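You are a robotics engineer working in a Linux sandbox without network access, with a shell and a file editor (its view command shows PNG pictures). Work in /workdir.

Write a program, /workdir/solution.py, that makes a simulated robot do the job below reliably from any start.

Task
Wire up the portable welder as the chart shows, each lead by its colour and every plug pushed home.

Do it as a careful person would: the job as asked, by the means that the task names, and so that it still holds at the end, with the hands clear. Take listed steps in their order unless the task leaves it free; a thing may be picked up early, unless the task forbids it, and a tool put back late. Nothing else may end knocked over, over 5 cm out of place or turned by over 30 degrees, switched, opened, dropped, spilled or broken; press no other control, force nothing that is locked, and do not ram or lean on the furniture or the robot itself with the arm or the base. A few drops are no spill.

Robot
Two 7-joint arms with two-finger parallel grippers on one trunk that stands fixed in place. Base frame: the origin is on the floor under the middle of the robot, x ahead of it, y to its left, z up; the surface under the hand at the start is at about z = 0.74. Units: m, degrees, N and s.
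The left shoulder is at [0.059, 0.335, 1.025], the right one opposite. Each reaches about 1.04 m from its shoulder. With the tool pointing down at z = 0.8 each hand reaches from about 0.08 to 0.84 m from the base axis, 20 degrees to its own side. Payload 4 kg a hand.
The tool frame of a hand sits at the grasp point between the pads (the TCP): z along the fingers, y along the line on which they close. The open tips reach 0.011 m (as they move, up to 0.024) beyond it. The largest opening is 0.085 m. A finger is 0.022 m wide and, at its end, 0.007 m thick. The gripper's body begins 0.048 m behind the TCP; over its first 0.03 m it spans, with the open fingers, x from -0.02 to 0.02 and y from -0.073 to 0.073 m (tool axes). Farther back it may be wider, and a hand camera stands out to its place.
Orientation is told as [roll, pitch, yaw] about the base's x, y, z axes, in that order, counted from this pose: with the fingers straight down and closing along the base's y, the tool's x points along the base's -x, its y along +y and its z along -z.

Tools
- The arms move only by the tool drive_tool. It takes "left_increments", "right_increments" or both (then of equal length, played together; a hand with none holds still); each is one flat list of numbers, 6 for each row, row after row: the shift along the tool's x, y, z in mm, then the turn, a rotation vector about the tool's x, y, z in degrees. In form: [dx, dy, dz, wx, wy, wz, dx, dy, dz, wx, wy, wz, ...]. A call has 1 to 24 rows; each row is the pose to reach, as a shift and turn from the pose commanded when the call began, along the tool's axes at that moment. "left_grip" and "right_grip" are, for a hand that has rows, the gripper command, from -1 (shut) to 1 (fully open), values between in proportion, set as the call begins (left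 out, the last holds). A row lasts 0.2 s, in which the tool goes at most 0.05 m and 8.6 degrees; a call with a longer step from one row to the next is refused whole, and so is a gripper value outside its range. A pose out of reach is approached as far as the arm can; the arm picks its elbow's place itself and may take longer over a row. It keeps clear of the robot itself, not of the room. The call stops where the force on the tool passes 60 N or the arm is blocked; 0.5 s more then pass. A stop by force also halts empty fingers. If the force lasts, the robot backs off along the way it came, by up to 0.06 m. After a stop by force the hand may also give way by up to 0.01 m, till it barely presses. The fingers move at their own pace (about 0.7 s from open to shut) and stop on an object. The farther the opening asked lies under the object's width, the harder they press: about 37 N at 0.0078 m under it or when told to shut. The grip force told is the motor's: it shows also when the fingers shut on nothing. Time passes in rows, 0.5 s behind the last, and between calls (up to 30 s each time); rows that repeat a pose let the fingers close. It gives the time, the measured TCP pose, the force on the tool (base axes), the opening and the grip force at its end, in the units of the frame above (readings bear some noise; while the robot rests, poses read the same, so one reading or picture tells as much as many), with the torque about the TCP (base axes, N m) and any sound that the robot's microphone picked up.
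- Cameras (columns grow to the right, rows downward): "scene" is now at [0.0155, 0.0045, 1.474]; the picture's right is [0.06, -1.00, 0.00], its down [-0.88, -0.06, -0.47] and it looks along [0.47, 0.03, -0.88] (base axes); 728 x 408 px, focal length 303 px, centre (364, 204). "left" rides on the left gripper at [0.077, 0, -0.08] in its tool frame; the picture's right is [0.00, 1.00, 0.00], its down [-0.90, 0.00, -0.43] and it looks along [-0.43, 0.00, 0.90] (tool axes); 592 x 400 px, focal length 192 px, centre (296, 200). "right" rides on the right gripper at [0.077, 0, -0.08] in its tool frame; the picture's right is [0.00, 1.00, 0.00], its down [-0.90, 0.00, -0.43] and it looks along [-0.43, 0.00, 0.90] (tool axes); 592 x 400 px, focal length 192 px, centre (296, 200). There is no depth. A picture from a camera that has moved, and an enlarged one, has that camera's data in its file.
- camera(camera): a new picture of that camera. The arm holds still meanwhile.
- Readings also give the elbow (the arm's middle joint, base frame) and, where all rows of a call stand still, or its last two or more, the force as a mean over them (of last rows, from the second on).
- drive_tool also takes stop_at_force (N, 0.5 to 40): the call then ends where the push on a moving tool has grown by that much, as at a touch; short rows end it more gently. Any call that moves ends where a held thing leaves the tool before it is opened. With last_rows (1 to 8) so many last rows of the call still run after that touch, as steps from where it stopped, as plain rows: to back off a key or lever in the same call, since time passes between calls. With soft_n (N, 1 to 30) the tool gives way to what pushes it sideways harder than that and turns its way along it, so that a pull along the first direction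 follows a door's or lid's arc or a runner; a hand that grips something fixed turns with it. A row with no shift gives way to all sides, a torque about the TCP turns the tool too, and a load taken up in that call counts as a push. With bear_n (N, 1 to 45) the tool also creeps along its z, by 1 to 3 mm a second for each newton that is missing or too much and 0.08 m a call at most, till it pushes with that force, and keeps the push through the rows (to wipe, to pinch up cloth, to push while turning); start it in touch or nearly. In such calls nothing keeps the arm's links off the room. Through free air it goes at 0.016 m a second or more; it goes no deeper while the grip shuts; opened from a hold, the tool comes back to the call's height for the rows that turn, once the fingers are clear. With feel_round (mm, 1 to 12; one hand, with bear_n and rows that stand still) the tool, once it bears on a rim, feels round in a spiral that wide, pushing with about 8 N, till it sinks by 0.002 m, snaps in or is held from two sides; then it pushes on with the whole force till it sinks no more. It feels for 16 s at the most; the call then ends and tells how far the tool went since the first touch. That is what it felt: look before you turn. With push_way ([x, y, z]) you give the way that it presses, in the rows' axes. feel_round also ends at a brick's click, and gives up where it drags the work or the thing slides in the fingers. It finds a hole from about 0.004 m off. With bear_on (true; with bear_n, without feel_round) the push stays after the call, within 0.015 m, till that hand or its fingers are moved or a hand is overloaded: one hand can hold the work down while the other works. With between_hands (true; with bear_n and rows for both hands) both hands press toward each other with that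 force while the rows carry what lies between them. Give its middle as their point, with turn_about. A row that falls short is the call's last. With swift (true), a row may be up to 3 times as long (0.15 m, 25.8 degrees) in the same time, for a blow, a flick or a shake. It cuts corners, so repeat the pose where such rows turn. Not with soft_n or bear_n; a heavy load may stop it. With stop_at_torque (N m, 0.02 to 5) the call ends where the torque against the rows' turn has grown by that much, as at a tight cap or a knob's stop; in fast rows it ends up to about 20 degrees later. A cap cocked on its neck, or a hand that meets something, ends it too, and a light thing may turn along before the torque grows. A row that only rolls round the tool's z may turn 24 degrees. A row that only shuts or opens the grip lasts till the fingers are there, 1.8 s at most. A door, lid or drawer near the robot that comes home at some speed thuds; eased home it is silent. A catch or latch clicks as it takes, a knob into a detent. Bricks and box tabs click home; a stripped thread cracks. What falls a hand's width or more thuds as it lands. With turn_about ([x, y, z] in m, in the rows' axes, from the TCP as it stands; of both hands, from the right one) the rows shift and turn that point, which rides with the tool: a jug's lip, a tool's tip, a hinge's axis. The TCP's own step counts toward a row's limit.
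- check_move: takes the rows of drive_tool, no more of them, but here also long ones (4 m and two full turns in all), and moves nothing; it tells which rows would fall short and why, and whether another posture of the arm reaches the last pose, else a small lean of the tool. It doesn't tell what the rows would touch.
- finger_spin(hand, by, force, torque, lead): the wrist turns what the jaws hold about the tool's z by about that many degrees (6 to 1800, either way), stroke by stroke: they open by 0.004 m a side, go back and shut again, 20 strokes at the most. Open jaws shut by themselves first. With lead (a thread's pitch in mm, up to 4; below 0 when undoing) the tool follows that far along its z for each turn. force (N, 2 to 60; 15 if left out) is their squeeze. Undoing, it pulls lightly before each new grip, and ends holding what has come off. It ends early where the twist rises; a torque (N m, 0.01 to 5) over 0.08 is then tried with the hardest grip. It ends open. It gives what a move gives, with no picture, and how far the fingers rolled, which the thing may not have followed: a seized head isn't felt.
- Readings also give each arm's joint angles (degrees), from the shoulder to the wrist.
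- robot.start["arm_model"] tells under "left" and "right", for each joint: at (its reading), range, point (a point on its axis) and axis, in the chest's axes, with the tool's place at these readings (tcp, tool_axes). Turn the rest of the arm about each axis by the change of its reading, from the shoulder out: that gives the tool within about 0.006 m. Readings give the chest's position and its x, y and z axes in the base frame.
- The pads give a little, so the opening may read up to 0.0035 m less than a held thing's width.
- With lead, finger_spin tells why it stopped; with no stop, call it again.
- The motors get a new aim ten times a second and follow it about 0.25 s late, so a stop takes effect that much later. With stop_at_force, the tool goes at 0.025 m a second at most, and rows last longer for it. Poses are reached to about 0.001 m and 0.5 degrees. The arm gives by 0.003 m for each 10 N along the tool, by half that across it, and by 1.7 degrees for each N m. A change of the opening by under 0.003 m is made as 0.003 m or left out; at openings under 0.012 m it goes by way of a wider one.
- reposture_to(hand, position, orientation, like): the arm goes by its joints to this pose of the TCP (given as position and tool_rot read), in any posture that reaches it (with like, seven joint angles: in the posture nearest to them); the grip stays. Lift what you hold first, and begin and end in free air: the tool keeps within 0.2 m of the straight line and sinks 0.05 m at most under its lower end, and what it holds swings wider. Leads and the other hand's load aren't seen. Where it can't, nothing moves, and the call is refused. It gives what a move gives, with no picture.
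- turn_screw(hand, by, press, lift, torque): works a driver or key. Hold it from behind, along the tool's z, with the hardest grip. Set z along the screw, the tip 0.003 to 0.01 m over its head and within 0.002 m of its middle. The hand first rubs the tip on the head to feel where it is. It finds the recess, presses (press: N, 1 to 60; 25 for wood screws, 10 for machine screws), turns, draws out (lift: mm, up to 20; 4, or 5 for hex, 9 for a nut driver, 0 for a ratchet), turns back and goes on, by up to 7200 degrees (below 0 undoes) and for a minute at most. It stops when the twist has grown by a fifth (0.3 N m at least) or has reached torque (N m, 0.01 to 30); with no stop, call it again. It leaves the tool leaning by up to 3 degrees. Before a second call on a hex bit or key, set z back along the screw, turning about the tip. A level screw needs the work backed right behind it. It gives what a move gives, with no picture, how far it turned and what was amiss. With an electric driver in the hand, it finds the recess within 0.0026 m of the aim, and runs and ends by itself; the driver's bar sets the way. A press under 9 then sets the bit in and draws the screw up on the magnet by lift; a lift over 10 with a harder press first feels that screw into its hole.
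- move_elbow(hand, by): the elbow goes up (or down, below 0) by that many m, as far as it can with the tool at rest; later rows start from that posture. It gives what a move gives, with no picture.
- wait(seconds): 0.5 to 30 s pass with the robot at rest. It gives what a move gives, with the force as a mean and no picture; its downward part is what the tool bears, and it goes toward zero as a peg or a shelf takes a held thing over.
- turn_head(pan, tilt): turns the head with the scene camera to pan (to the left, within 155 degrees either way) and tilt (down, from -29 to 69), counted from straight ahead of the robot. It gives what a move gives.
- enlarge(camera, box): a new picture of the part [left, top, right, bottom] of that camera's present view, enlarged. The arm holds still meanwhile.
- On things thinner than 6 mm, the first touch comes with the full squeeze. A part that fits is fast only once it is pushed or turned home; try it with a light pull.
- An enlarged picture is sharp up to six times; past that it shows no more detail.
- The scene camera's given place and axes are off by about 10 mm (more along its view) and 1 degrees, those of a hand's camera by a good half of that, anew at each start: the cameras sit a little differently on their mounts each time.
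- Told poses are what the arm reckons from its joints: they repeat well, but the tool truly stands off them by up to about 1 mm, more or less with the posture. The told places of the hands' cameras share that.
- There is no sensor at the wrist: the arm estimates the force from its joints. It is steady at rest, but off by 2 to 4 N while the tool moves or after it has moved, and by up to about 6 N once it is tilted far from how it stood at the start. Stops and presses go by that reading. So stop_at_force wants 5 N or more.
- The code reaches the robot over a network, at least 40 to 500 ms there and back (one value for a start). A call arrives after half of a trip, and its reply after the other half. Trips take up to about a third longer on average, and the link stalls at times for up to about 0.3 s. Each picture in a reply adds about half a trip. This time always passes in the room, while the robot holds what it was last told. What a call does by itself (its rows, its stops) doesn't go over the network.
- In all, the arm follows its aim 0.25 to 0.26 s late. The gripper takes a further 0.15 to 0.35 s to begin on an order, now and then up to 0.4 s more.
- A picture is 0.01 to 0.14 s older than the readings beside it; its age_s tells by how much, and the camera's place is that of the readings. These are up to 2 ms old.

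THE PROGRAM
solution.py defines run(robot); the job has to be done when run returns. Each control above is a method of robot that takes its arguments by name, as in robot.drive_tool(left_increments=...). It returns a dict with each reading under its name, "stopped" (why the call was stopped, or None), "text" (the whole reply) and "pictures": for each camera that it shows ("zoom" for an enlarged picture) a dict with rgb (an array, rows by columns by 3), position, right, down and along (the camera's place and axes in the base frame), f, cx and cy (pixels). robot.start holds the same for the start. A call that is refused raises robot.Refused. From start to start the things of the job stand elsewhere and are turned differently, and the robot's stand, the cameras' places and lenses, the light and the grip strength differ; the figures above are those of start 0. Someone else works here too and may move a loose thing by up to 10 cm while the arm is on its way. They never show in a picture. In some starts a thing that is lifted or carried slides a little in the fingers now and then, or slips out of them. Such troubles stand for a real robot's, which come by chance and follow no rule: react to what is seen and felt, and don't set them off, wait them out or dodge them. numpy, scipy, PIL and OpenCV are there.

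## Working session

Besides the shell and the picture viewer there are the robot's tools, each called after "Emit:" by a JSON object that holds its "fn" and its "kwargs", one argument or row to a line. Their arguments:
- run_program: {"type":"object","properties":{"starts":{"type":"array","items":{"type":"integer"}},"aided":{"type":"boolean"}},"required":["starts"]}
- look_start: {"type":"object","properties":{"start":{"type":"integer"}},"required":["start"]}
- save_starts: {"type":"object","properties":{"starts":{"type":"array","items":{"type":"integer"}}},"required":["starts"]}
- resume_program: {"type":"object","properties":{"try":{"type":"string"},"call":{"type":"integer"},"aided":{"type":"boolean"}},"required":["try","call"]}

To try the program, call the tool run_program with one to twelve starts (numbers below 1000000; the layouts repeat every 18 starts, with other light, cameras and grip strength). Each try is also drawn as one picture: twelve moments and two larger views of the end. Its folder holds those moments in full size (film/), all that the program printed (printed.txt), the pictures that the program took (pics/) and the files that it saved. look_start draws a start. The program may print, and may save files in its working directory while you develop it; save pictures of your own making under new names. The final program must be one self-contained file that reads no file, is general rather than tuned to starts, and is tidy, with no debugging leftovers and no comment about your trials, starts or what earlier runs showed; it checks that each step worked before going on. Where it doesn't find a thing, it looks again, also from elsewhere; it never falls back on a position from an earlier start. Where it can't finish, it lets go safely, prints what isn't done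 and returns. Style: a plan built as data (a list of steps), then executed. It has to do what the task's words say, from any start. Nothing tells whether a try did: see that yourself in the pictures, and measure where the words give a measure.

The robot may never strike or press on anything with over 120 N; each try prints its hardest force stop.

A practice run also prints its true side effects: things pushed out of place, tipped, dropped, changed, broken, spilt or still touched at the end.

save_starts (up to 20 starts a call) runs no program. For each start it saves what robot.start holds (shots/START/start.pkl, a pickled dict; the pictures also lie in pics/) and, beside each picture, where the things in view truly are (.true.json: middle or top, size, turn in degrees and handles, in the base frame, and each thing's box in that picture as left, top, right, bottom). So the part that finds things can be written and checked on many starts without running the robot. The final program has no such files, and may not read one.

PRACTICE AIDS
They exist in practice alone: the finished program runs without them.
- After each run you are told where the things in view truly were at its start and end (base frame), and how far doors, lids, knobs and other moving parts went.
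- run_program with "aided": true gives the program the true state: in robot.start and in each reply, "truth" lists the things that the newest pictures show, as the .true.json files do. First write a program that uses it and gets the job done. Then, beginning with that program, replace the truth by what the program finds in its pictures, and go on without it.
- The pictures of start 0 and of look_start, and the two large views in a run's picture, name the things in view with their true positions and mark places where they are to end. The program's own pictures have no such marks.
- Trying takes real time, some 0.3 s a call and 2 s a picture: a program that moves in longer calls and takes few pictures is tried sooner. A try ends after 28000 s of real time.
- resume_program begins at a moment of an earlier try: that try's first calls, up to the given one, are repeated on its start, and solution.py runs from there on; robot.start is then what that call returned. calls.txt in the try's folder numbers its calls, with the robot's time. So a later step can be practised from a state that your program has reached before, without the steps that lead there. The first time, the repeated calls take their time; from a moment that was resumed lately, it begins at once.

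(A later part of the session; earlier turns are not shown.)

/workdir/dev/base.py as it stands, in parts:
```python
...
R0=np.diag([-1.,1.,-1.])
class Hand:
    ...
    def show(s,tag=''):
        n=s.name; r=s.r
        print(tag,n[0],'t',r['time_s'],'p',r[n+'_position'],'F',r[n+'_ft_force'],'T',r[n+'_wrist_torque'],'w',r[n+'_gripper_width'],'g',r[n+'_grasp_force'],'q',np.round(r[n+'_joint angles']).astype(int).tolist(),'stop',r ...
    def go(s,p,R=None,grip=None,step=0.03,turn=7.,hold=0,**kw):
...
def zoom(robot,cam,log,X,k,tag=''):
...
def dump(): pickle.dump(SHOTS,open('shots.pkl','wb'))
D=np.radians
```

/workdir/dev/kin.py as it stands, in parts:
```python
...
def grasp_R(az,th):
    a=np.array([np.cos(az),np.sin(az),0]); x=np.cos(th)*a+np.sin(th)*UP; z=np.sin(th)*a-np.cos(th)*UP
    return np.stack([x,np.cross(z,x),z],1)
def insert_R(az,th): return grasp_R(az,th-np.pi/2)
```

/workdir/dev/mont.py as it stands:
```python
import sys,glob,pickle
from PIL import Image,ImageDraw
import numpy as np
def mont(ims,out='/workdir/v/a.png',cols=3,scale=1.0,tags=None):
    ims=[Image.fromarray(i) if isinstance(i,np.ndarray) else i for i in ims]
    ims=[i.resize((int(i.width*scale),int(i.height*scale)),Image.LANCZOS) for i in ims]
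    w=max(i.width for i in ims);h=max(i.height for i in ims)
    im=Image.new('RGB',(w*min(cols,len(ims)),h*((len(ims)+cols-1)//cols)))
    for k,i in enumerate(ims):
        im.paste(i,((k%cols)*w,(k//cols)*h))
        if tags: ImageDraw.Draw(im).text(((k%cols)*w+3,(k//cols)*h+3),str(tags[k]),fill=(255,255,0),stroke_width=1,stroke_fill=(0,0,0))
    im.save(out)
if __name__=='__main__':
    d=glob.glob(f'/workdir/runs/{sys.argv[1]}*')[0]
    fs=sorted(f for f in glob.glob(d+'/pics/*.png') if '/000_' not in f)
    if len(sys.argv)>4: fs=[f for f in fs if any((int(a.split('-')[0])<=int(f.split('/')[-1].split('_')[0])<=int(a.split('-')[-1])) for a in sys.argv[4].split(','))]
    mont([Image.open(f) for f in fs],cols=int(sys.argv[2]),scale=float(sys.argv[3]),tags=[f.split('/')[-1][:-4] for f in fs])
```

```bash
cd /workdir/dev; head -1 ../runs/004_start0/printed.txt; ls ../runs/004_start0; python3 mont.py 004 4 0.6 2>&1; python3 -c "
from mont import *
S=pickle.load(open('../runs/004_start0/shots.pkl','rb'))
mont([s['rgb'] for s in S if s['tag']=='close'],'/workdir/v/b.png',2)"
```

```text
/workdir/runs/004_start0
calls.txt
film
film.png
pics
printed.txt
shots.pkl
solution.py
```

View /workdir/v/a.png

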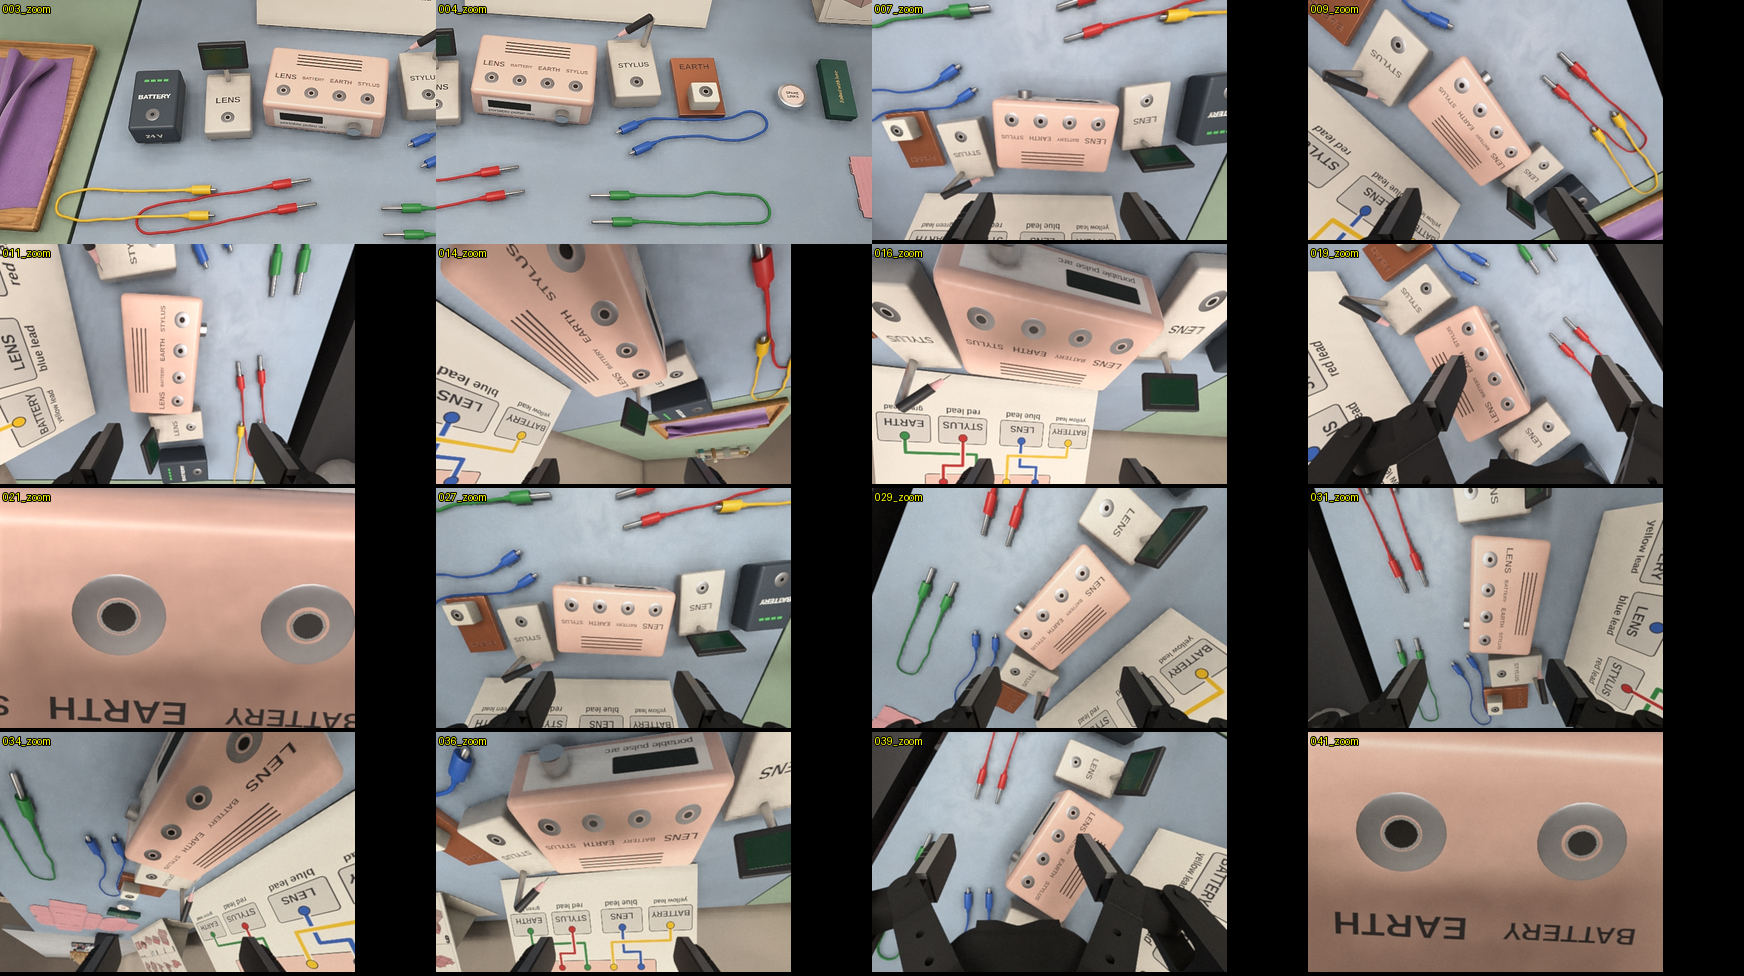

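View /workdir/v/b.png

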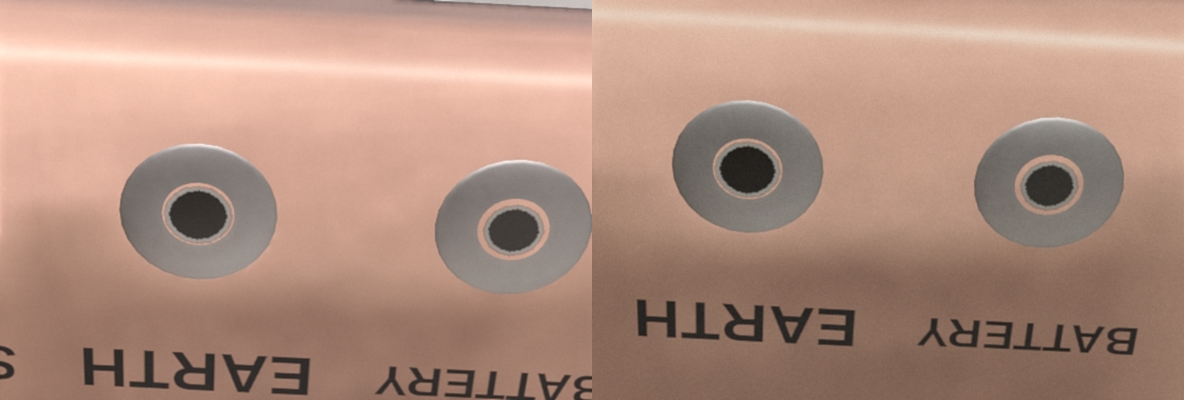

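```bash
cd /workdir/dev && cat > vis.py <<'EOF'
from scipy.optimize import least_squares
class View:
    def __init__(s,p,cam,mount):
        s.rgb=p['rgb']; s.cam=cam; s.mount=mount; s.f=p['f']; s.c=np.array([p['cx'],p['cy']])-0.5
        s.p0=np.array(p['position']); s.R0=Rot.from_matrix(np.stack([p['right'],p['down'],p['along']],1)).as_matrix()
    def pose(s,m=None):
        m=s.mount[s.cam] if m is None else m
        return s.p0+s.R0@m[:3], s.R0@Rot.from_rotvec(m[3:]).as_matrix()
    def project(s,X,m=None):
        p,R=s.pose(m); d=(np.asarray(X)-p)@R
        return s.c+s.f*d[...,:2]/np.maximum(d[...,2:],1e-3)
    def ray(s,uv):
        p,R=s.pose(); uv=np.asarray(uv,float)
        d=np.concatenate([(uv-s.c)/s.f,np.ones(uv.shape[:-1]+(1,))],-1)@R.T
        return p,d/np.linalg.norm(d,axis=-1,keepdims=True)
    def at_height(s,uv,z):
        p,d=s.ray(uv); return p+d*((z-p[2])/d[...,2:])
    def sample(s,X,img=None):
        uv=s.project(X).astype(np.float32); h,w=s.rgb.shape[:2]
        ok=(uv[...,0]>=0)&(uv[...,0]<=w-1)&(uv[...,1]>=0)&(uv[...,1]<=h-1)
        return cv2.remap((s.rgb if img is None else img).astype(np.float32),uv[...,0],uv[...,1],cv2.INTER_LINEAR,borderMode=cv2.BORDER_REPLICATE),ok
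def grid(c,hx,hy,res):
    x=np.arange(-round(hx/res),round(hx/res)+1)*res; y=np.arange(-round(hy/res),round(hy/res)+1)*res
    X,Y=np.meshgrid(x,y,indexing='ij'); return np.stack([X,Y,0*X],-1)+c
def socket_candidates(v,c,hx,hy,res=0.0007):
    G=grid(c,hx,hy,res); im,ok=v.sample(G); g=np.log(im.mean(-1)+12)
    n=int(0.009/res); y,x=np.mgrid[-n:n+1,-n:n+1]*res; r=np.hypot(x,y); a=np.floor((np.arctan2(y,x)/np.pi+1)*4)%8
    f=lambda k: cv2.filter2D(g,-1,(k/k.sum()).astype(np.float32))
    resp=np.min([f((r>0.0042)&(r<0.008)&(a==k)) for k in range(8)],0)-f(r<0.0026)
    resp[cv2.erode(ok.astype(np.uint8),np.ones((2*n+9,2*n+9)))==0]=0
    pk=(resp==cv2.dilate(resp,np.ones((2*n+1,2*n+1))))&(resp>0.12)
    return [(G[i,j],resp[i,j]) for i,j in zip(*np.nonzero(pk))]
def ring_centre(v,c,res=0.0002):
    c=np.array(c,float)
    for it in range(4):
        G=grid(c,0.0135,0.0135,res); im,ok=v.sample(G); im=cv2.GaussianBlur(np.log(im+25),(0,0),1.2)
        gx,gy=np.gradient(im,axis=(0,1)); d=(G-c)[...,:2]; r=np.hypot(d[...,0],d[...,1])+1e-9
        rad=(gx*d[...,:1]+gy*d[...,1:])/r[...,None]; m2=gx**2+gy**2+1e-12
        w=((r>0.0015)&(r<0.012)&ok)[...,None]*(rad**2/m2)**(1+2*it)
        xx,xy,yy=(w*gy*gy).sum(-1),-(w*gx*gy).sum(-1),(w*gx*gx).sum(-1)
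        A=np.array([[xx.sum(),xy.sum()],[xy.sum(),yy.sum()]])
        c[:2]+=np.linalg.solve(A+1e-12*np.eye(2),[(xx*d[...,0]+xy*d[...,1]).sum(),(xy*d[...,0]+yy*d[...,1]).sum()])
    bins=(r/0.0004).astype(int); prof=np.stack([np.bincount(bins.ravel(),rad[...,k].ravel())/np.bincount(bins.ravel()) for k in range(3)],-1)
    def expl(lo,hi):
        m=(r>lo)&(r<hi); return (prof[bins[m]]**2).sum()/m2[m].sum()
    return c,expl(0.0015,0.006),expl(0.008,0.012)
EOF
cat > t1.py <<'EOF'
exec(open('kin.py').read()+open('base.py').read()+open('vis.py').read())
S=pickle.load(open('../runs/004_start0/shots.pkl','rb'))
mount={k:np.zeros(6) for k in('scene','left','right')}
V=[View(s,s['cam'],mount) for s in S]
socks=[]
for v in V[:2]:
    for c,r in socket_candidates(v,np.array([0.45,0,0.797]),0.25,0.5):
        c2,a,b=ring_centre(v,c); print(c2.round(3),round(r,2),round(a,2),round(b,2))
        if a>0.5 and b>0.3 and not any(np.linalg.norm(c2-x)<0.01 for x in socks): socks.append(c2)
socks.sort(key=lambda c:-c[1]); X=np.array([V[0].at_height(V[0].project(c),z) for c,z in zip(socks,[.79,.785,.812,.812,.812,.812,.785,.78])])
for rnd,rad in enumerate((0.016,0.006)):
  obs=[]
  for i,v in enumerate(V):
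    for j,x in enumerate(X):
        cs=socket_candidates(v,x,rad+0.01,rad+0.01); cs=[c for c in cs if np.linalg.norm(c[0]-x)<rad]
        if not cs: continue
        c,a,b=ring_centre(v,max(cs,key=lambda c:c[1])[0])
        if a>0.4 and b>0.25: obs.append((i,j,v.project(c)))
  def res(p):
    m=dict(zip(mount,p[:18].reshape(3,6))); Y=p[18:42].reshape(8,3); dv=p[42:].reshape(-1,3)
    out=[(V[i].project(Y[j]+dv[i],m[V[i].cam])-uv)/V[i].f*np.linalg.norm(Y[j]-V[i].p0)/0.0002 for i,j,uv in obs]
    return np.r_[np.ravel(out),(p[:18].reshape(3,6)/np.r_[[.008]*3,[.015]*3]).ravel(),dv.ravel()/SD]
  for SD in (1e-6,0.0005):
    o=least_squares(res,np.r_[np.ravel(list(mount.values())),X.ravel(),np.zeros(3*len(V))],loss='soft_l1',x_scale=0.001)
    e=o.fun[:2*len(obs)].reshape(-1,2)*0.2; print(len(obs),'rms mm',np.sqrt((e**2).mean()),np.median(np.abs(e)))
  for k,m in zip(mount,o.x[:18].reshape(3,6)): mount[k]=m; print(k,(m[:3]*1000).round(1),np.degrees(m[3:]).round(2))
  X=o.x[18:42].reshape(8,3)
print((X*1000).round(1)); print((o.x[42:].reshape(-1,3)*1000).round(2).tolist()); print(np.linalg.norm(np.diff(X[2:6],axis=0),axis=1))
pickle.dump((mount,X),open('cal0.pkl','wb'))
EOF
time python3 t1.py
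```

```text
[0.231 0.387 0.797] 0.15 0.14 0.0
[0.23  0.407 0.797] 0.18 0.1 0.01
[0.23  0.379 0.797] 0.17 0.06 0.04
[0.253 0.228 0.797] 0.15 0.09 0.01
[0.25  0.206 0.797] 0.14 0.12 0.14
[0.239 0.33  0.797] 0.56 0.26 0.02
[0.239 0.375 0.797] 0.12 0.16 0.01
[0.25  0.327 0.797] 0.54 0.25 0.02
[0.248 0.243 0.797] 0.23 0.17 0.02
[0.253 0.379 0.797] 0.13 0.06 0.03
[0.26  0.153 0.797] 0.31 0.05 0.03
[0.257 0.241 0.797] 0.19 0.09 0.01
[0.264 0.336 0.797] 0.47 0.19 0.04
[0.276 0.373 0.797] 0.13 0.18 0.06
[0.275 0.191 0.797] 0.14 0.09 0.01
[0.282 0.327 0.797] 0.57 0.19 0.03
[ 0.29  -0.103  0.797] 0.19 0.04 0.05
[ 0.285 -0.076  0.797] 0.22 0.03 0.01
[ 0.292 -0.111  0.797] 0.18 0.02 0.07
[0.295 0.167 0.797] 0.14 0.13 0.06
[0.293 0.329 0.797] 0.49 0.24 0.02
[0.298 0.156 0.797] 0.19 0.05 0.05
[0.297 0.376 0.797] 0.14 0.19 0.05
[0.31  0.336 0.797] 0.4 0.17 0.04
[0.319 0.376 0.797] 0.15 0.04 0.06
[0.319 0.376 0.797] 0.38 0.02 0.06
[0.326 0.334 0.797] 0.46 0.19 0.05
[0.344 0.377 0.797] 0.17 0.02 0.05
[ 0.355 -0.137  0.797] 0.18 0.05 0.04
[0.353 0.334 0.797] 0.41 0.12 0.02
[0.367 0.377 0.797] 0.17 0.03 0.04
[0.376 0.387 0.797] 0.14 0.09 0.04
[0.377 0.377 0.797] 0.14 0.03 0.05
[ 0.386 -0.118  0.797] 0.21 0.04 0.05
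[0.389 0.335 0.797] 0.43 0.19 0.05
[0.389 0.374 0.797] 0.13 0.17 0.01
[ 0.397 -0.033  0.797] 0.14 0.11 0.08
[0.406 0.032 0.797] 0.14 0.02 0.01
[0.401 0.376 0.797] 0.14 0.06 0.03
[0.402 0.333 0.797] 0.45 0.17 0.05
[0.411 0.26  0.797] 0.73 0.38 0.73
[0.413 0.151 0.797] 0.8 0.92 0.74
[0.417 0.371 0.797] 0.18 0.2 0.06
[0.434 0.334 0.797] 0.4 0.18 0.04
[0.441 0.167 0.797] 0.32 0.17 0.01
[0.438 0.375 0.797] 0.14 0.16 0.03
[0.446 0.388 0.797] 0.14 0.06 0.01
[0.448 0.335 0.797] 0.39 0.2 0.04
[ 0.458 -0.051  0.797] 0.95 0.9 0.76
[ 0.46  -0.009  0.797] 0.85 0.89 0.78
[0.461 0.333 0.797] 0.47 0.18 0.05
[0.463 0.032 0.797] 0.85 0.91 0.76
[0.461 0.438 0.797] 0.19 0.02 0.12
[0.465 0.074 0.797] 0.8 0.9 0.74
[0.469 0.389 0.797] 0.15 0.08 0.03
[0.468 0.372 0.797] 0.12 0.19 0.06
[ 0.471 -0.142  0.797] 0.59 0.88 0.77
[0.473 0.333 0.797] 0.47 0.17 0.05
[0.48  0.156 0.797] 0.13 0.12 0.03
[0.486 0.001 0.797] 0.15 0.12 0.06
[ 0.485 -0.011  0.797] 0.18 0.05 0.03
[0.488 0.333 0.797] 0.36 0.19 0.05
[0.488 0.026 0.797] 0.2 0.06 0.02
[0.489 0.043 0.797] 0.16 0.06 0.03
[0.492 0.077 0.797] 0.27 0.15 0.12
[0.491 0.061 0.797] 0.13 0.05 0.05
[ 0.499 -0.119  0.797] 0.2 0.13 0.05
[0.507 0.331 0.797] 0.35 0.13 0.02
[0.533 0.333 0.797] 0.43 0.18 0.05
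[0.548 0.201 0.797] 0.12 0.0 0.04
[0.539 0.188 0.797] 0.13 0.05 0.04
[0.557 0.161 0.797] 0.15 0.15 0.04
[0.563 0.33  0.797] 0.35 0.14 0.03
[ 0.568 -0.136  0.797] 0.15 0.11 0.12
[ 0.575 -0.114  0.797] 0.22 0.06 0.03
[ 0.572 -0.1    0.797] 0.18 0.01 0.05
[ 0.574 -0.073  0.797] 0.19 0.01 0.06
[ 0.575 -0.059  0.797] 0.14 0.04 0.04
[ 0.575 -0.046  0.797] 0.18 0.01 0.06
[ 0.577 -0.014  0.797] 0.16 0.13 0.03
[ 0.577 -0.003  0.797] 0.2 0.02 0.05
[0.578 0.012 0.797] 0.22 0.06 0.02
[0.579 0.031 0.797] 0.12 0.09 0.03
[0.577 0.039 0.797] 0.13 0.03 0.05
[0.576 0.049 0.797] 0.16 0.03 0.08
[0.577 0.066 0.797] 0.21 0.01 0.06
[0.577 0.091 0.797] 0.12 0.06 0.07
[0.577 0.106 0.797] 0.25 0.02 0.07
[0.594 0.119 0.797] 0.14 0.15 0.03
[0.588 0.332 0.797] 0.44 0.17 0.06
[0.604 0.33  0.797] 0.42 0.15 0.05
[ 0.25  -0.081  0.797] 0.17 0.01 0.0
[ 0.251 -0.11   0.797] 0.17 0.1 0.09
[ 0.268 -0.191  0.797] 0.21 0.04 0.11
[ 0.262 -0.157  0.797] 0.18 0.11 0.01
[ 0.255 -0.147  0.797] 0.18 0.16 0.01
[ 0.248 -0.205  0.797] 0.18 0.08 0.03
[ 0.251 -0.176  0.797] 0.16 0.09 0.01
[ 0.272 -0.214  0.797] 0.17 0.05 0.03
[ 0.249 -0.23   0.797] 0.19 0.06 0.14
[ 0.273 -0.247  0.797] 0.2 0.04 0.05
[ 0.265 -0.261  0.797] 0.18 0.08 0.01
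[ 0.25  -0.278  0.797] 0.21 0.09 0.03
[ 0.279 -0.292  0.797] 0.12 0.04 0.26
[0.273 0.06  0.797] 0.12 0.06 0.11
[ 0.28  -0.292  0.797] 0.14 0.05 0.31
[0.274 0.028 0.797] 0.12 0.08 0.03
[ 0.29  -0.103  0.797] 0.18 0.06 0.05
[ 0.286 -0.08   0.797] 0.2 0.0 0.02
[ 0.303 -0.146  0.797] 0.2 0.13 0.12
[ 0.301 -0.161  0.797] 0.22 0.11 0.05
[ 0.298 -0.188  0.797] 0.19 0.08 0.01
[ 0.294 -0.431  0.797] 0.16 0.05 0.01
[ 0.283 -0.289  0.797] 0.14 0.06 0.27
[ 0.291 -0.272  0.797] 0.2 0.08 0.03
[ 0.298 -0.264  0.797] 0.2 0.09 0.01
[ 0.285 -0.236  0.797] 0.19 0.04 0.14
[ 0.309 -0.427  0.797] 0.12 0.1 0.0
[ 0.355 -0.137  0.797] 0.25 0.05 0.05
[ 0.35  -0.433  0.797] 0.12 0.04 0.0
[ 0.361 -0.427  0.797] 0.18 0.08 0.0
[ 0.366 -0.162  0.797] 0.12 0.07 0.02
[0.39  0.122 0.797] 0.13 0.11 0.04
[ 0.396 -0.273  0.797] 0.15 0.04 0.07
[ 0.382 -0.205  0.797] 0.13 0.11 0.01
[ 0.388 -0.118  0.797] 0.2 0.04 0.05
[ 0.375 -0.226  0.797] 0.13 0.13 0.03
[ 0.398 -0.034  0.797] 0.14 0.11 0.05
[0.407 0.054 0.797] 0.15 0.06 0.01
[ 0.41  -0.308  0.797] 0.13 0.07 0.19
[ 0.419 -0.188  0.797] 0.15 0.2 0.04
[ 0.418 -0.208  0.797] 0.25 0.05 0.04
[ 0.411 -0.233  0.797] 0.24 0.05 0.04
[ 0.434 -0.248  0.797] 0.21 0.09 0.03
[ 0.417 -0.309  0.797] 0.13 0.18 0.21
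[ 0.436 -0.223  0.797] 0.13 0.08 0.09
[0.446 0.142 0.797] 0.17 0.02 0.03
[ 0.453 -0.252  0.797] 0.21 0.08 0.05
[ 0.458 -0.051  0.797] 0.95 0.89 0.76
[ 0.461 -0.242  0.797] 1.04 0.89 0.77
[ 0.46  -0.009  0.797] 0.85 0.89 0.77
[ 0.461 -0.243  0.797] 0.19 0.31 0.43
[0.463 0.032 0.797] 0.87 0.91 0.77
[0.465 0.074 0.797] 0.82 0.92 0.78
[ 0.466 -0.365  0.797] 0.14 0.03 0.04
[ 0.471 -0.142  0.797] 0.8 0.86 0.78
[ 0.483 -0.063  0.797] 0.14 0.05 0.02
[ 0.484 -0.04   0.797] 0.13 0.11 0.02
[0.486 0.001 0.797] 0.13 0.09 0.03
[ 0.486 -0.011  0.797] 0.14 0.12 0.01
[0.488 0.025 0.797] 0.14 0.1 0.01
[0.489 0.043 0.797] 0.13 0.1 0.01
[0.491 0.077 0.797] 0.23 0.08 0.09
[ 0.502 -0.212  0.797] 0.17 0.08 0.03
[ 0.5   -0.119  0.797] 0.19 0.23 0.05
[ 0.505 -0.24   0.797] 0.17 0.08 0.05
[ 0.505 -0.156  0.797] 0.14 0.05 0.08
[ 0.54  -0.154  0.797] 0.13 0.5 0.02
[0.543 0.153 0.797] 0.13 0.07 0.03
[ 0.568 -0.135  0.797] 0.15 0.17 0.09
[ 0.572 -0.241  0.797] 0.15 0.1 0.02
[ 0.572 -0.225  0.797] 0.21 0.11 0.03
[ 0.572 -0.206  0.797] 0.15 0.02 0.05
[ 0.572 -0.197  0.797] 0.16 0.02 0.04
[ 0.575 -0.187  0.797] 0.23 0.09 0.01
[ 0.574 -0.117  0.797] 0.24 0.09 0.02
[ 0.575 -0.105  0.797] 0.16 0.1 0.02
[ 0.574 -0.089  0.797] 0.17 0.07 0.06
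[ 0.574 -0.078  0.797] 0.16 0.02 0.06
[ 0.574 -0.062  0.797] 0.22 0.03 0.05
[ 0.573 -0.036  0.797] 0.16 0.02 0.05
[ 0.575 -0.009  0.797] 0.2 0.02 0.05
[0.577 0.02  0.797] 0.14 0.03 0.06
[0.582 0.032 0.797] 0.16 0.13 0.01
[0.576 0.046 0.797] 0.2 0.03 0.06
[0.578 0.074 0.797] 0.15 0.05 0.06
[0.58  0.104 0.797] 0.17 0.08 0.07Traceback (most recent call last):
  File "/workdir/dev/t1.py", line 24, in <module>
    o=least_squares(res,np.r_[np.ravel(list(mount.values())),X.ravel(),np.zeros(3*len(V))],loss='soft_l1',x_scale=0.001)
    return func(*args, **kwargs)
    vector_fun = VectorFunction(
        fun_wrapped,
    ...<6 lines>...
        workers=workers
    )
    self._update_fun()
    ~~~~~~~~~~~~~~~~^^
    self.f = self.fun_wrapped(xp_copy(self.x))
             ~~~~~~~~~~~~~~~~^^^^^^^^^^^^^^^^^
    return np.atleast_1d(self.fun(x))
                         ~~~~~~~~^^^
    return self.f(x, *self.args, **self.kwargs)
           ~~~~~~^^^^^^^^^^^^^^^^^^^^^^^^^^^^^^
  File "/workdir/dev/t1.py", line 21, in res
    out=[(V[i].project(Y[j]+dv[i],m[V[i].cam])-uv)/V[i].f*np.linalg.norm(Y[j]-V[i].p0)/0.0002 for i,j,uv in obs]
                            ~~^^^
IndexError: index 15 is out of bounds for axis 0 with size 15

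real	0m6.086s
user	0m5.503s
sys	0m0.350s
```

```bash
cd /workdir/dev && sed -i 's/; print(c2.round(3),round(r,2),round(a,2),round(b,2))//; s/if a>0.5 and b>0.3/if a>0.25 and b>0.5/; s/if a>0.4 and b>0.25/if a>0.25 and b>0.5/' t1.py && time python3 t1.py 2>&1 | tail -30
```

```text
63 rms mm 0.2013920054630662 0.10746987678862566
63 rms mm 0.09199997625364206 0.0312474688506027
scene [  2.2  -7.1 -13.8] [ 0.16 -0.42 -0.37]
left [-5.2  0.3  0.1] [ 0.06 -0.34  0.19]
right [-2.4  5.1 -7. ] [-0.19  0.75 -0.07]
71 rms mm 0.2152547078326937 0.12636632443025703
71 rms mm 0.08731296562554512 0.03099331523862344
scene [  2.1  -6.5 -13.5] [ 0.21 -0.41 -0.4 ]
left [-5.   0.3  0.1] [ 0.05 -0.37  0.15]
right [-2.4  5.1 -6.9] [-0.2   0.77 -0.1 ]
[[ 423.9  273.3  789.7]
 [ 440.5  165.   768.5]
 [ 467.6   78.7  812.3]
 [ 465.3   36.8  812.3]
 [ 463.1   -5.1  812.3]
 [ 460.9  -47.1  812.2]
 [ 497.  -144.   780.1]
 [ 486.8 -249.8  780. ]]
[[0.01, 0.01, 0.01], [-0.01, -0.01, -0.04], [-0.38, -0.24, -0.02], [0.23, 0.23, 0.05], [0.02, 0.14, -0.27], [-0.12, 0.3, 0.22], [-0.16, 0.0, 0.12], [-0.05, 0.14, 0.22], [-0.54, -0.09, -0.24], [0.1, -0.29, -0.07], [0.26, -0.15, 0.05], [0.44, -0.01, 0.05], [0.0, 0.12, -0.13], [-0.01, -0.16, -0.09], [0.05, 0.26, 0.13], [0.04, -0.25, 0.01]]
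[0.04197881 0.04195272 0.04198282]
real	0m16.451s
user	0m24.335s
sys	0m0.231s
```

```bash
cd /workdir/dev && cat > t2.py <<'EOF'
exec(open('kin.py').read()+open('base.py').read()+open('vis.py').read())
from mont import *
import json
mount,X=pickle.load(open('cal0.pkl','rb'))
def load(f,cam):
    p=json.load(open(f+'.json')); p['rgb']=np.array(Image.open(f+'.png').convert('RGB')); return View(p,cam,mount)
out=[]
for f,cam,c,az in (('../runs/003_start0/pics/009_zoom','right',(0.318,-0.110,0.747),90),('../runs/003_start0/pics/012_zoom','right',(0.433,-0.137,0.747),118),('../runs/004_start0/pics/011_zoom','left',(0.326,0.19,0.747),-95)):
    v=load(f,cam); G=grid(np.zeros(3),0.015,0.05,0.0001)@Rot.from_euler('z',az-90,degrees=True).as_matrix().T+c
    im=v.sample(G)[0].clip(0,255).astype(np.uint8).copy()
    for k in range(0,1001,50): im[:8+8*(k%100==0),k:k+1]=0
    for k in range(0,301,50): im[k:k+1,:10]=0
    out.append(im)
mont(out,cols=1)
EOF
python3 t2.py
```

```text
(no output)
```

View /workdir/v/a.png

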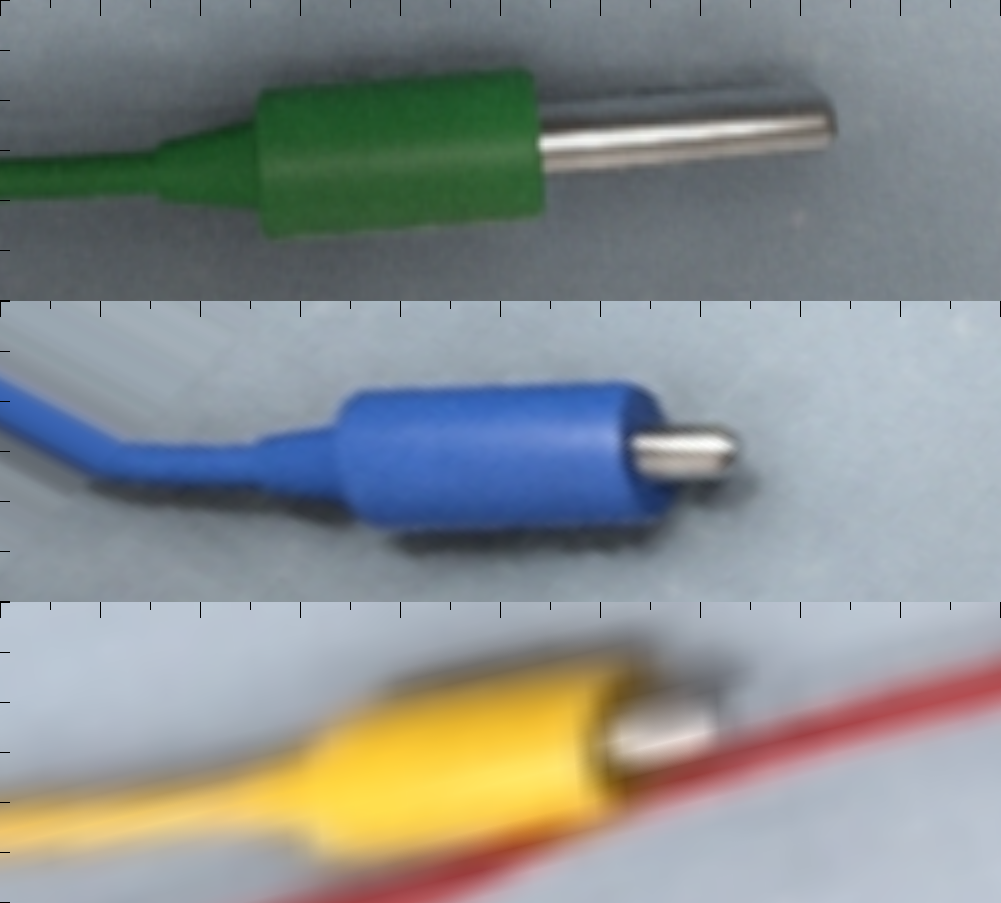

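```bash
cd /workdir/dev && cat > e2.py <<'EOF'
def run(robot):
    log={'r':robot.start}; L=Hand(robot,'left',log); H=Hand(robot,'right',log)
    S=np.array([0.4676,0.0787,0.8123])
    L.go([0.45,0.38,1.08])
    az=D(120); th=D(45); a=np.array([np.cos(az),np.sin(az),0]); R=grasp_R(az,th)
    c=np.array([0.398,-0.156,0.747]); corner=np.array([-0.011,0,0.024])
    g=c-0.005*a; g[2]=0.741; P=g-R@corner
    H.go(P+[0,0,0.15],R,grip=0.032); H.show('above')
    H.go(P+[0,0,0.03],R); H.show('pre'); zoom(robot,'right',log,c,3,'pre')
    H.go(P+[0,0,0.004],R); H.show('pre2')
    H.go(P+[0,0,-0.006],R,step=0.001,stop_at_force=6); H.show('touch'); print('planned',P)
    zoom(robot,'right',log,c,3,'touch')
    H.go(P,R); H.show('back')
    H.go(P,R,grip=0.0,hold=5); H.show('closed'); zoom(robot,'right',log,c,3,'closed')
    pg,Rg=H.p,H.R
    front=Rg.T@(c+0.014*a-pg); ax=Rg.T@a; print(front,ax)
    H.go(P+[0,0,0.08],R); H.show('lift'); zoom(robot,'right',log,H.p+H.R@front,3,'lift')
    Ri=insert_R(D(150),th); Pi=S-Ri@front
    H.go(np.array([0.40,-0.05,0.88]),grasp_R(D(130),0)); H.show('mid')
    H.go(Pi+[0,0,0.04],Ri); H.show('hover')
    H.go(Pi+[0,0,0.014],Ri); H.show('hover2')
    zoom(robot,'right',log,S+[0,0,0.02],2.5,'hover'); zoom(robot,'scene',log,S,6,'hover'); zoom(robot,'left',log,S,6,'hover')
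    for k in range(10):
        H.go(H.p*[1,1,0]+[0,0,Pi[2]+0.010-0.002*k],Ri,hold=2); H.show(f'z {(H.p[2]-Pi[2])*1000:.1f}')
        if H.r['right_ft_force'][2]>30: break
    zoom(robot,'right',log,S+[0,0,0.02],2.5,'in'); zoom(robot,'scene',log,S,6,'in')
    H.go(H.p,Ri,grip=0.028,hold=5); H.show('open')
    H.go(H.p-Ri[:,2]*0.05,Ri); zoom(robot,'right',log,S+[0,0,0.02],2.5,'out')
    H.go([0.45,-0.38,1.08],R0); zoom(robot,'scene',log,[0.42,0,0.78],3,'end')
    dump()
EOF
cat kin.py base.py e2.py > ../solution.py
```

```text
(no output)
```

Emit:
{"fn": "run_program", "kwargs": {
  "starts": [0]
}}

```text
start 0: the program ran to its end; ended at 43 s after 35 calls; force stops 0; side effects: none; picture: runs/005_start0/film.png
truly, at the start (base frame, m): yellow lead middle [0.295, 0.31, 0.744]; yellow plug middle [0.285, 0.187, 0.747], turned 66.0 degrees; yellow plug middle [0.326, 0.19, 0.747], turned -172.0 degrees; blue lead middle [0.445, -0.263, 0.743]; blue plug middle [0.398, -0.156, 0.747], turned -146.0 degrees; blue plug middle [0.433, -0.137, 0.747], turned -142.0 degrees; red lead middle [0.293, 0.185, 0.743]; red plug middle [0.307, 0.05, 0.747], turned -77.0 degrees; red plug middle [0.346, 0.062, 0.747], turned -2.0 degrees; green lead middle [0.308, -0.245, 0.743]; green plug middle [0.278, -0.114, 0.747], turned -10.0 degrees; green plug middle [0.318, -0.11, 0.747], turned -5.0 degrees; stylus stand middle [0.527, -0.141, 0.797], turned -83.0 degrees; lens stand middle [0.471, 0.169, 0.795], turned -83.0 degrees; battery pack middle [0.455, 0.277, 0.765], turned -84.0 degrees; earth block middle [0.516, -0.248, 0.76], turned -86.0 degrees
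truly, at the end (base frame, m): yellow lead middle [0.295, 0.31, 0.744]; yellow plug middle [0.285, 0.187, 0.747], turned 66.0 degrees; yellow plug middle [0.326, 0.19, 0.747], turned -172.0 degrees; blue lead middle [0.475, -0.033, 0.878]; blue plug middle [0.468, 0.078, 0.826], turned 151.0 degrees; blue plug middle [0.445, -0.085, 0.753], turned 77.0 degrees; red lead middle [0.293, 0.185, 0.743]; red plug middle [0.307, 0.05, 0.747], turned -77.0 degrees; red plug middle [0.346, 0.062, 0.747], turned -2.0 degrees; green lead middle [0.308, -0.245, 0.743]; green plug middle [0.278, -0.114, 0.747], turned -10.0 degrees; green plug middle [0.318, -0.11, 0.747], turned -5.0 degrees; battery pack middle [0.455, 0.277, 0.765], turned -84.0 degrees; round tin middle [0.505, -0.395, 0.748], turned -90.0 degrees; green box middle [0.525, -0.47, 0.749], turned -2.0 degrees; earth block middle [0.516, -0.248, 0.76], turned -86.0 degrees
0.4049, -0.1681, 0.7654] F [-1.1, 0.3, -0.5] T [0.08, -0.21, -0.15] w 0.0324 g 0.1 q [-25, 59, -33, 104, -14, 47, 132] stop None []
closed r t 13.6 p [0.4048, -0.1687, 0.766] F [-1.2, 0.7, -1.0] T [-0.03, -0.13, -0.11] w 0.014 g 37.2 q [-24, 59, -32, 104, -14, 48, 132] stop None []
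[0.00664677 0.00059588 0.03351349] [0.70710247 0.0014459  0.70710961]
lift r t 15.1 p [0.4054, -0.1689, 0.8455] F [-1.6, -1.2, -0.4] T [0.12, -0.21, -0.3] w 0.014 g 36.8 q [-27, 50, -36, 104, -16, 56, 128] stop None []
mid r t 17.5 p [0.3999, -0.0496, 0.8803] F [-0.2, 0.7, -0.9] T [-0.17, -0.12, 0.1] w 0.014 g 37.3 q [27, 30, -18, 102, 12, 50, 80] stop None []
hover r t 19.5 p [0.4518, 0.0876, 0.8809] F [2.0, -0.8, -0.2] T [0.04, 0.18, 0.03] w 0.014 g 36.7 q [69, 50, 1, 79, 47, 69, 56] stop None []
hover2 r t 20.6 p [0.4499, 0.0879, 0.8547] F [1.5, -0.1, -0.7] T [0.02, -0.02, 0.05] w 0.014 g 37.1 q [70, 52, 1, 81, 49, 66, 53] stop None []
z 9.7 r t 22.6 p [0.4498, 0.088, 0.8504] F [1.7, -0.2, 0.5] T [0.2, 0.25, 0.06] w 0.014 g 36.9 q [70, 52, 1, 80, 48, 66, 53] stop None []
z 8.5 r t 23.9 p [0.4503, 0.088, 0.8492] F [0.9, 0.4, 2.2] T [0.13, 0.12, -0.04] w 0.014 g 37.1 q [70, 53, 1, 80, 48, 66, 53] stop None []
z 7.3 r t 25.2 p [0.4504, 0.0877, 0.848] F [-0.2, 1.0, 4.9] T [-0.05, 0.05, -0.04] w 0.014 g 36.2 q [70, 52, 2, 81, 49, 65, 53] stop None []
z 6.2 r t 26.5 p [0.45, 0.088, 0.8469] F [-0.9, -0.3, 7.8] T [0.04, 0.01, 0.0] w 0.014 g 36.4 q [70, 53, 2, 80, 49, 66, 52] stop None []
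z 4.5 r t 27.7 p [0.4505, 0.0878, 0.8452] F [-2.2, -0.9, 12.2] T [0.02, 0.0, 0.03] w 0.014 g 36.9 q [70, 53, 1, 80, 49, 66, 53] stop None []
z -0.3 r t 29.0 p [0.4504, 0.0879, 0.8404] F [-1.1, -1.9, 10.0] T [0.0, 0.08, 0.08] w 0.014 g 37.1 q [70, 53, 2, 81, 49, 65, 52] stop None ['heard: snap']
z -0.3 r t 30.3 p [0.4507, 0.088, 0.8404] F [-1.5, -1.9, 13.3] T [-0.03, -0.11, 0.04] w 0.014 g 36.5 q [70, 53, 1, 80, 49, 65, 52] stop None []
z -0.4 r t 31.6 p [0.4506, 0.088, 0.8403] F [-2.9, -2.6, 18.0] T [-0.15, -0.17, -0.06] w 0.014 g 36.4 q [70, 53, 2, 80, 49, 65, 52] stop None []
z -0.9 r t 32.9 p [0.4513, 0.0881, 0.8398] F [-4.7, -5.0, 27.3] T [-0.23, -0.3, 0.03] w 0.014 g 36.9 q [70, 54, 2, 80, 49, 65, 51] stop None []
z -4.3 r t 34.1 p [0.4513, 0.0878, 0.8364] F [-3.8, -5.8, 33.8] T [-0.22, -0.18, 0.05] w 0.014 g 36.9 q [70, 54, 2, 80, 49, 65, 52] stop None []
open r t 37.0 p [0.4541, 0.091, 0.8362] F [-0.4, -1.2, 29.8] T [0.08, -0.49, 0.15] w 0.0259 g 5.3 q [69, 53, 1, 81, 49, 64, 52] stop None []
```

```bash
cd /workdir/dev; cat ../runs/005_start0/printed.txt; python3 mont.py 005 4 0.65
```

```text
above r t 4.7 p [0.4056, -0.1679, 0.9163] F [-0.6, 0.4, 1.7] T [-0.11, -0.2, -0.07] w 0.0324 g 0.0 q [-28, 42, -38, 102, -18, 64, 124] stop None []
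pre r t 6.4 p [0.4041, -0.1692, 0.7946] F [-0.7, -0.2, 1.5] T [-0.16, -0.28, -0.11] w 0.0324 g 0.1 q [-25, 56, -33, 104, -15, 51, 131] stop None []
pre2 r t 7.6 p [0.4051, -0.168, 0.7699] F [0.2, -0.5, 0.6] T [-0.04, -0.18, 0.1] w 0.0324 g 0.0 q [-24, 59, -32, 104, -14, 48, 132] stop None []
touch r t 10.5 p [0.4058, -0.1683, 0.7641] F [-0.8, -0.2, 1.0] T [-0.09, -0.18, 0.0] w 0.0324 g 0.2 q [-24, 60, -32, 104, -14, 47, 132] stop stopped in row 11 (right hand): the force on the tool changed by as much as was asked; the commanded pose now lies on the row's line, as far along as the tool got ["stopped in row 11 (right hand): the force on the tool changed by as much as was asked; the commanded pose now lies on the row's line, as far along as the tool got"]
planned [ 0.40509619 -0.16829097  0.76574874]
back r t 11.7 p [0.4049, -0.1681, 0.7654] F [-1.1, 0.3, -0.5] T [0.08, -0.21, -0.15] w 0.0324 g 0.1 q [-25, 59, -33, 104, -14, 47, 132] stop None []
closed r t 13.6 p [0.4048, -0.1687, 0.766] F [-1.2, 0.7, -1.0] T [-0.03, -0.13, -0.11] w 0.014 g 37.2 q [-24, 59, -32, 104, -14, 48, 132] stop None []
[0.00664677 0.00059588 0.03351349] [0.70710247 0.0014459  0.70710961]
lift r t 15.1 p [0.4054, -0.1689, 0.8455] F [-1.6, -1.2, -0.4] T [0.12, -0.21, -0.3] w 0.014 g 36.8 q [-27, 50, -36, 104, -16, 56, 128] stop None []
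mid r t 17.5 p [0.3999, -0.0496, 0.8803] F [-0.2, 0.7, -0.9] T [-0.17, -0.12, 0.1] w 0.014 g 37.3 q [27, 30, -18, 102, 12, 50, 80] stop None []
hover r t 19.5 p [0.4518, 0.0876, 0.8809] F [2.0, -0.8, -0.2] T [0.04, 0.18, 0.03] w 0.014 g 36.7 q [69, 50, 1, 79, 47, 69, 56] stop None []
hover2 r t 20.6 p [0.4499, 0.0879, 0.8547] F [1.5, -0.1, -0.7] T [0.02, -0.02, 0.05] w 0.014 g 37.1 q [70, 52, 1, 81, 49, 66, 53] stop None []
z 9.7 r t 22.6 p [0.4498, 0.088, 0.8504] F [1.7, -0.2, 0.5] T [0.2, 0.25, 0.06] w 0.014 g 36.9 q [70, 52, 1, 80, 48, 66, 53] stop None []
z 8.5 r t 23.9 p [0.4503, 0.088, 0.8492] F [0.9, 0.4, 2.2] T [0.13, 0.12, -0.04] w 0.014 g 37.1 q [70, 53, 1, 80, 48, 66, 53] stop None []
z 7.3 r t 25.2 p [0.4504, 0.0877, 0.848] F [-0.2, 1.0, 4.9] T [-0.05, 0.05, -0.04] w 0.014 g 36.2 q [70, 52, 2, 81, 49, 65, 53] stop None []
z 6.2 r t 26.5 p [0.45, 0.088, 0.8469] F [-0.9, -0.3, 7.8] T [0.04, 0.01, 0.0] w 0.014 g 36.4 q [70, 53, 2, 80, 49, 66, 52] stop None []
z 4.5 r t 27.7 p [0.4505, 0.0878, 0.8452] F [-2.2, -0.9, 12.2] T [0.02, 0.0, 0.03] w 0.014 g 36.9 q [70, 53, 1, 80, 49, 66, 53] stop None []
z -0.3 r t 29.0 p [0.4504, 0.0879, 0.8404] F [-1.1, -1.9, 10.0] T [0.0, 0.08, 0.08] w 0.014 g 37.1 q [70, 53, 2, 81, 49, 65, 52] stop None ['heard: snap']
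z -0.3 r t 30.3 p [0.4507, 0.088, 0.8404] F [-1.5, -1.9, 13.3] T [-0.03, -0.11, 0.04] w 0.014 g 36.5 q [70, 53, 1, 80, 49, 65, 52] stop None []
z -0.4 r t 31.6 p [0.4506, 0.088, 0.8403] F [-2.9, -2.6, 18.0] T [-0.15, -0.17, -0.06] w 0.014 g 36.4 q [70, 53, 2, 80, 49, 65, 52] stop None []
z -0.9 r t 32.9 p [0.4513, 0.0881, 0.8398] F [-4.7, -5.0, 27.3] T [-0.23, -0.3, 0.03] w 0.014 g 36.9 q [70, 54, 2, 80, 49, 65, 51] stop None []
z -4.3 r t 34.1 p [0.4513, 0.0878, 0.8364] F [-3.8, -5.8, 33.8] T [-0.22, -0.18, 0.05] w 0.014 g 36.9 q [70, 54, 2, 80, 49, 65, 52] stop None []
open r t 37.0 p [0.4541, 0.091, 0.8362] F [-0.4, -1.2, 29.8] T [0.08, -0.49, 0.15] w 0.0259 g 5.3 q [69, 53, 1, 81, 49, 64, 52] stop None []
```

View /workdir/v/a.png

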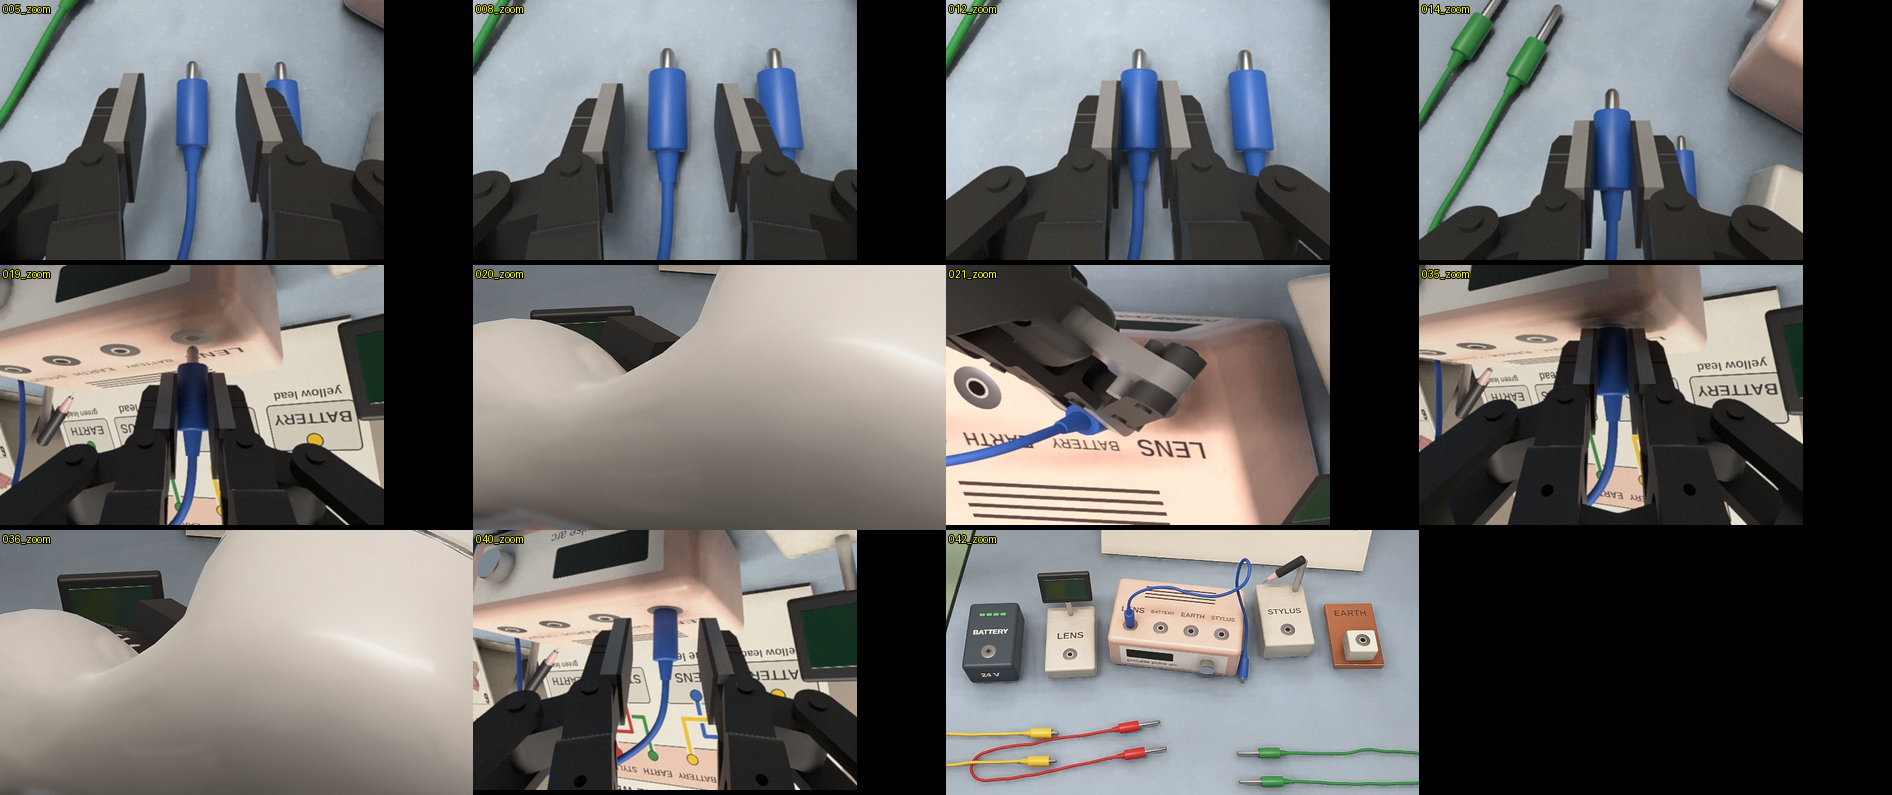

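```bash
cd /workdir/dev; python3 -c "
from mont import *
fs=sorted(glob.glob('../runs/005_start0/film/*.png')); print(Image.open(fs[0]).size)
mont([Image.open(f).crop((250,60,600,290)) for f in fs[3:]],cols=3,scale=1.5,tags=[f[-10:] for f in fs[3:]])"
```

```text
(640, 400)
```

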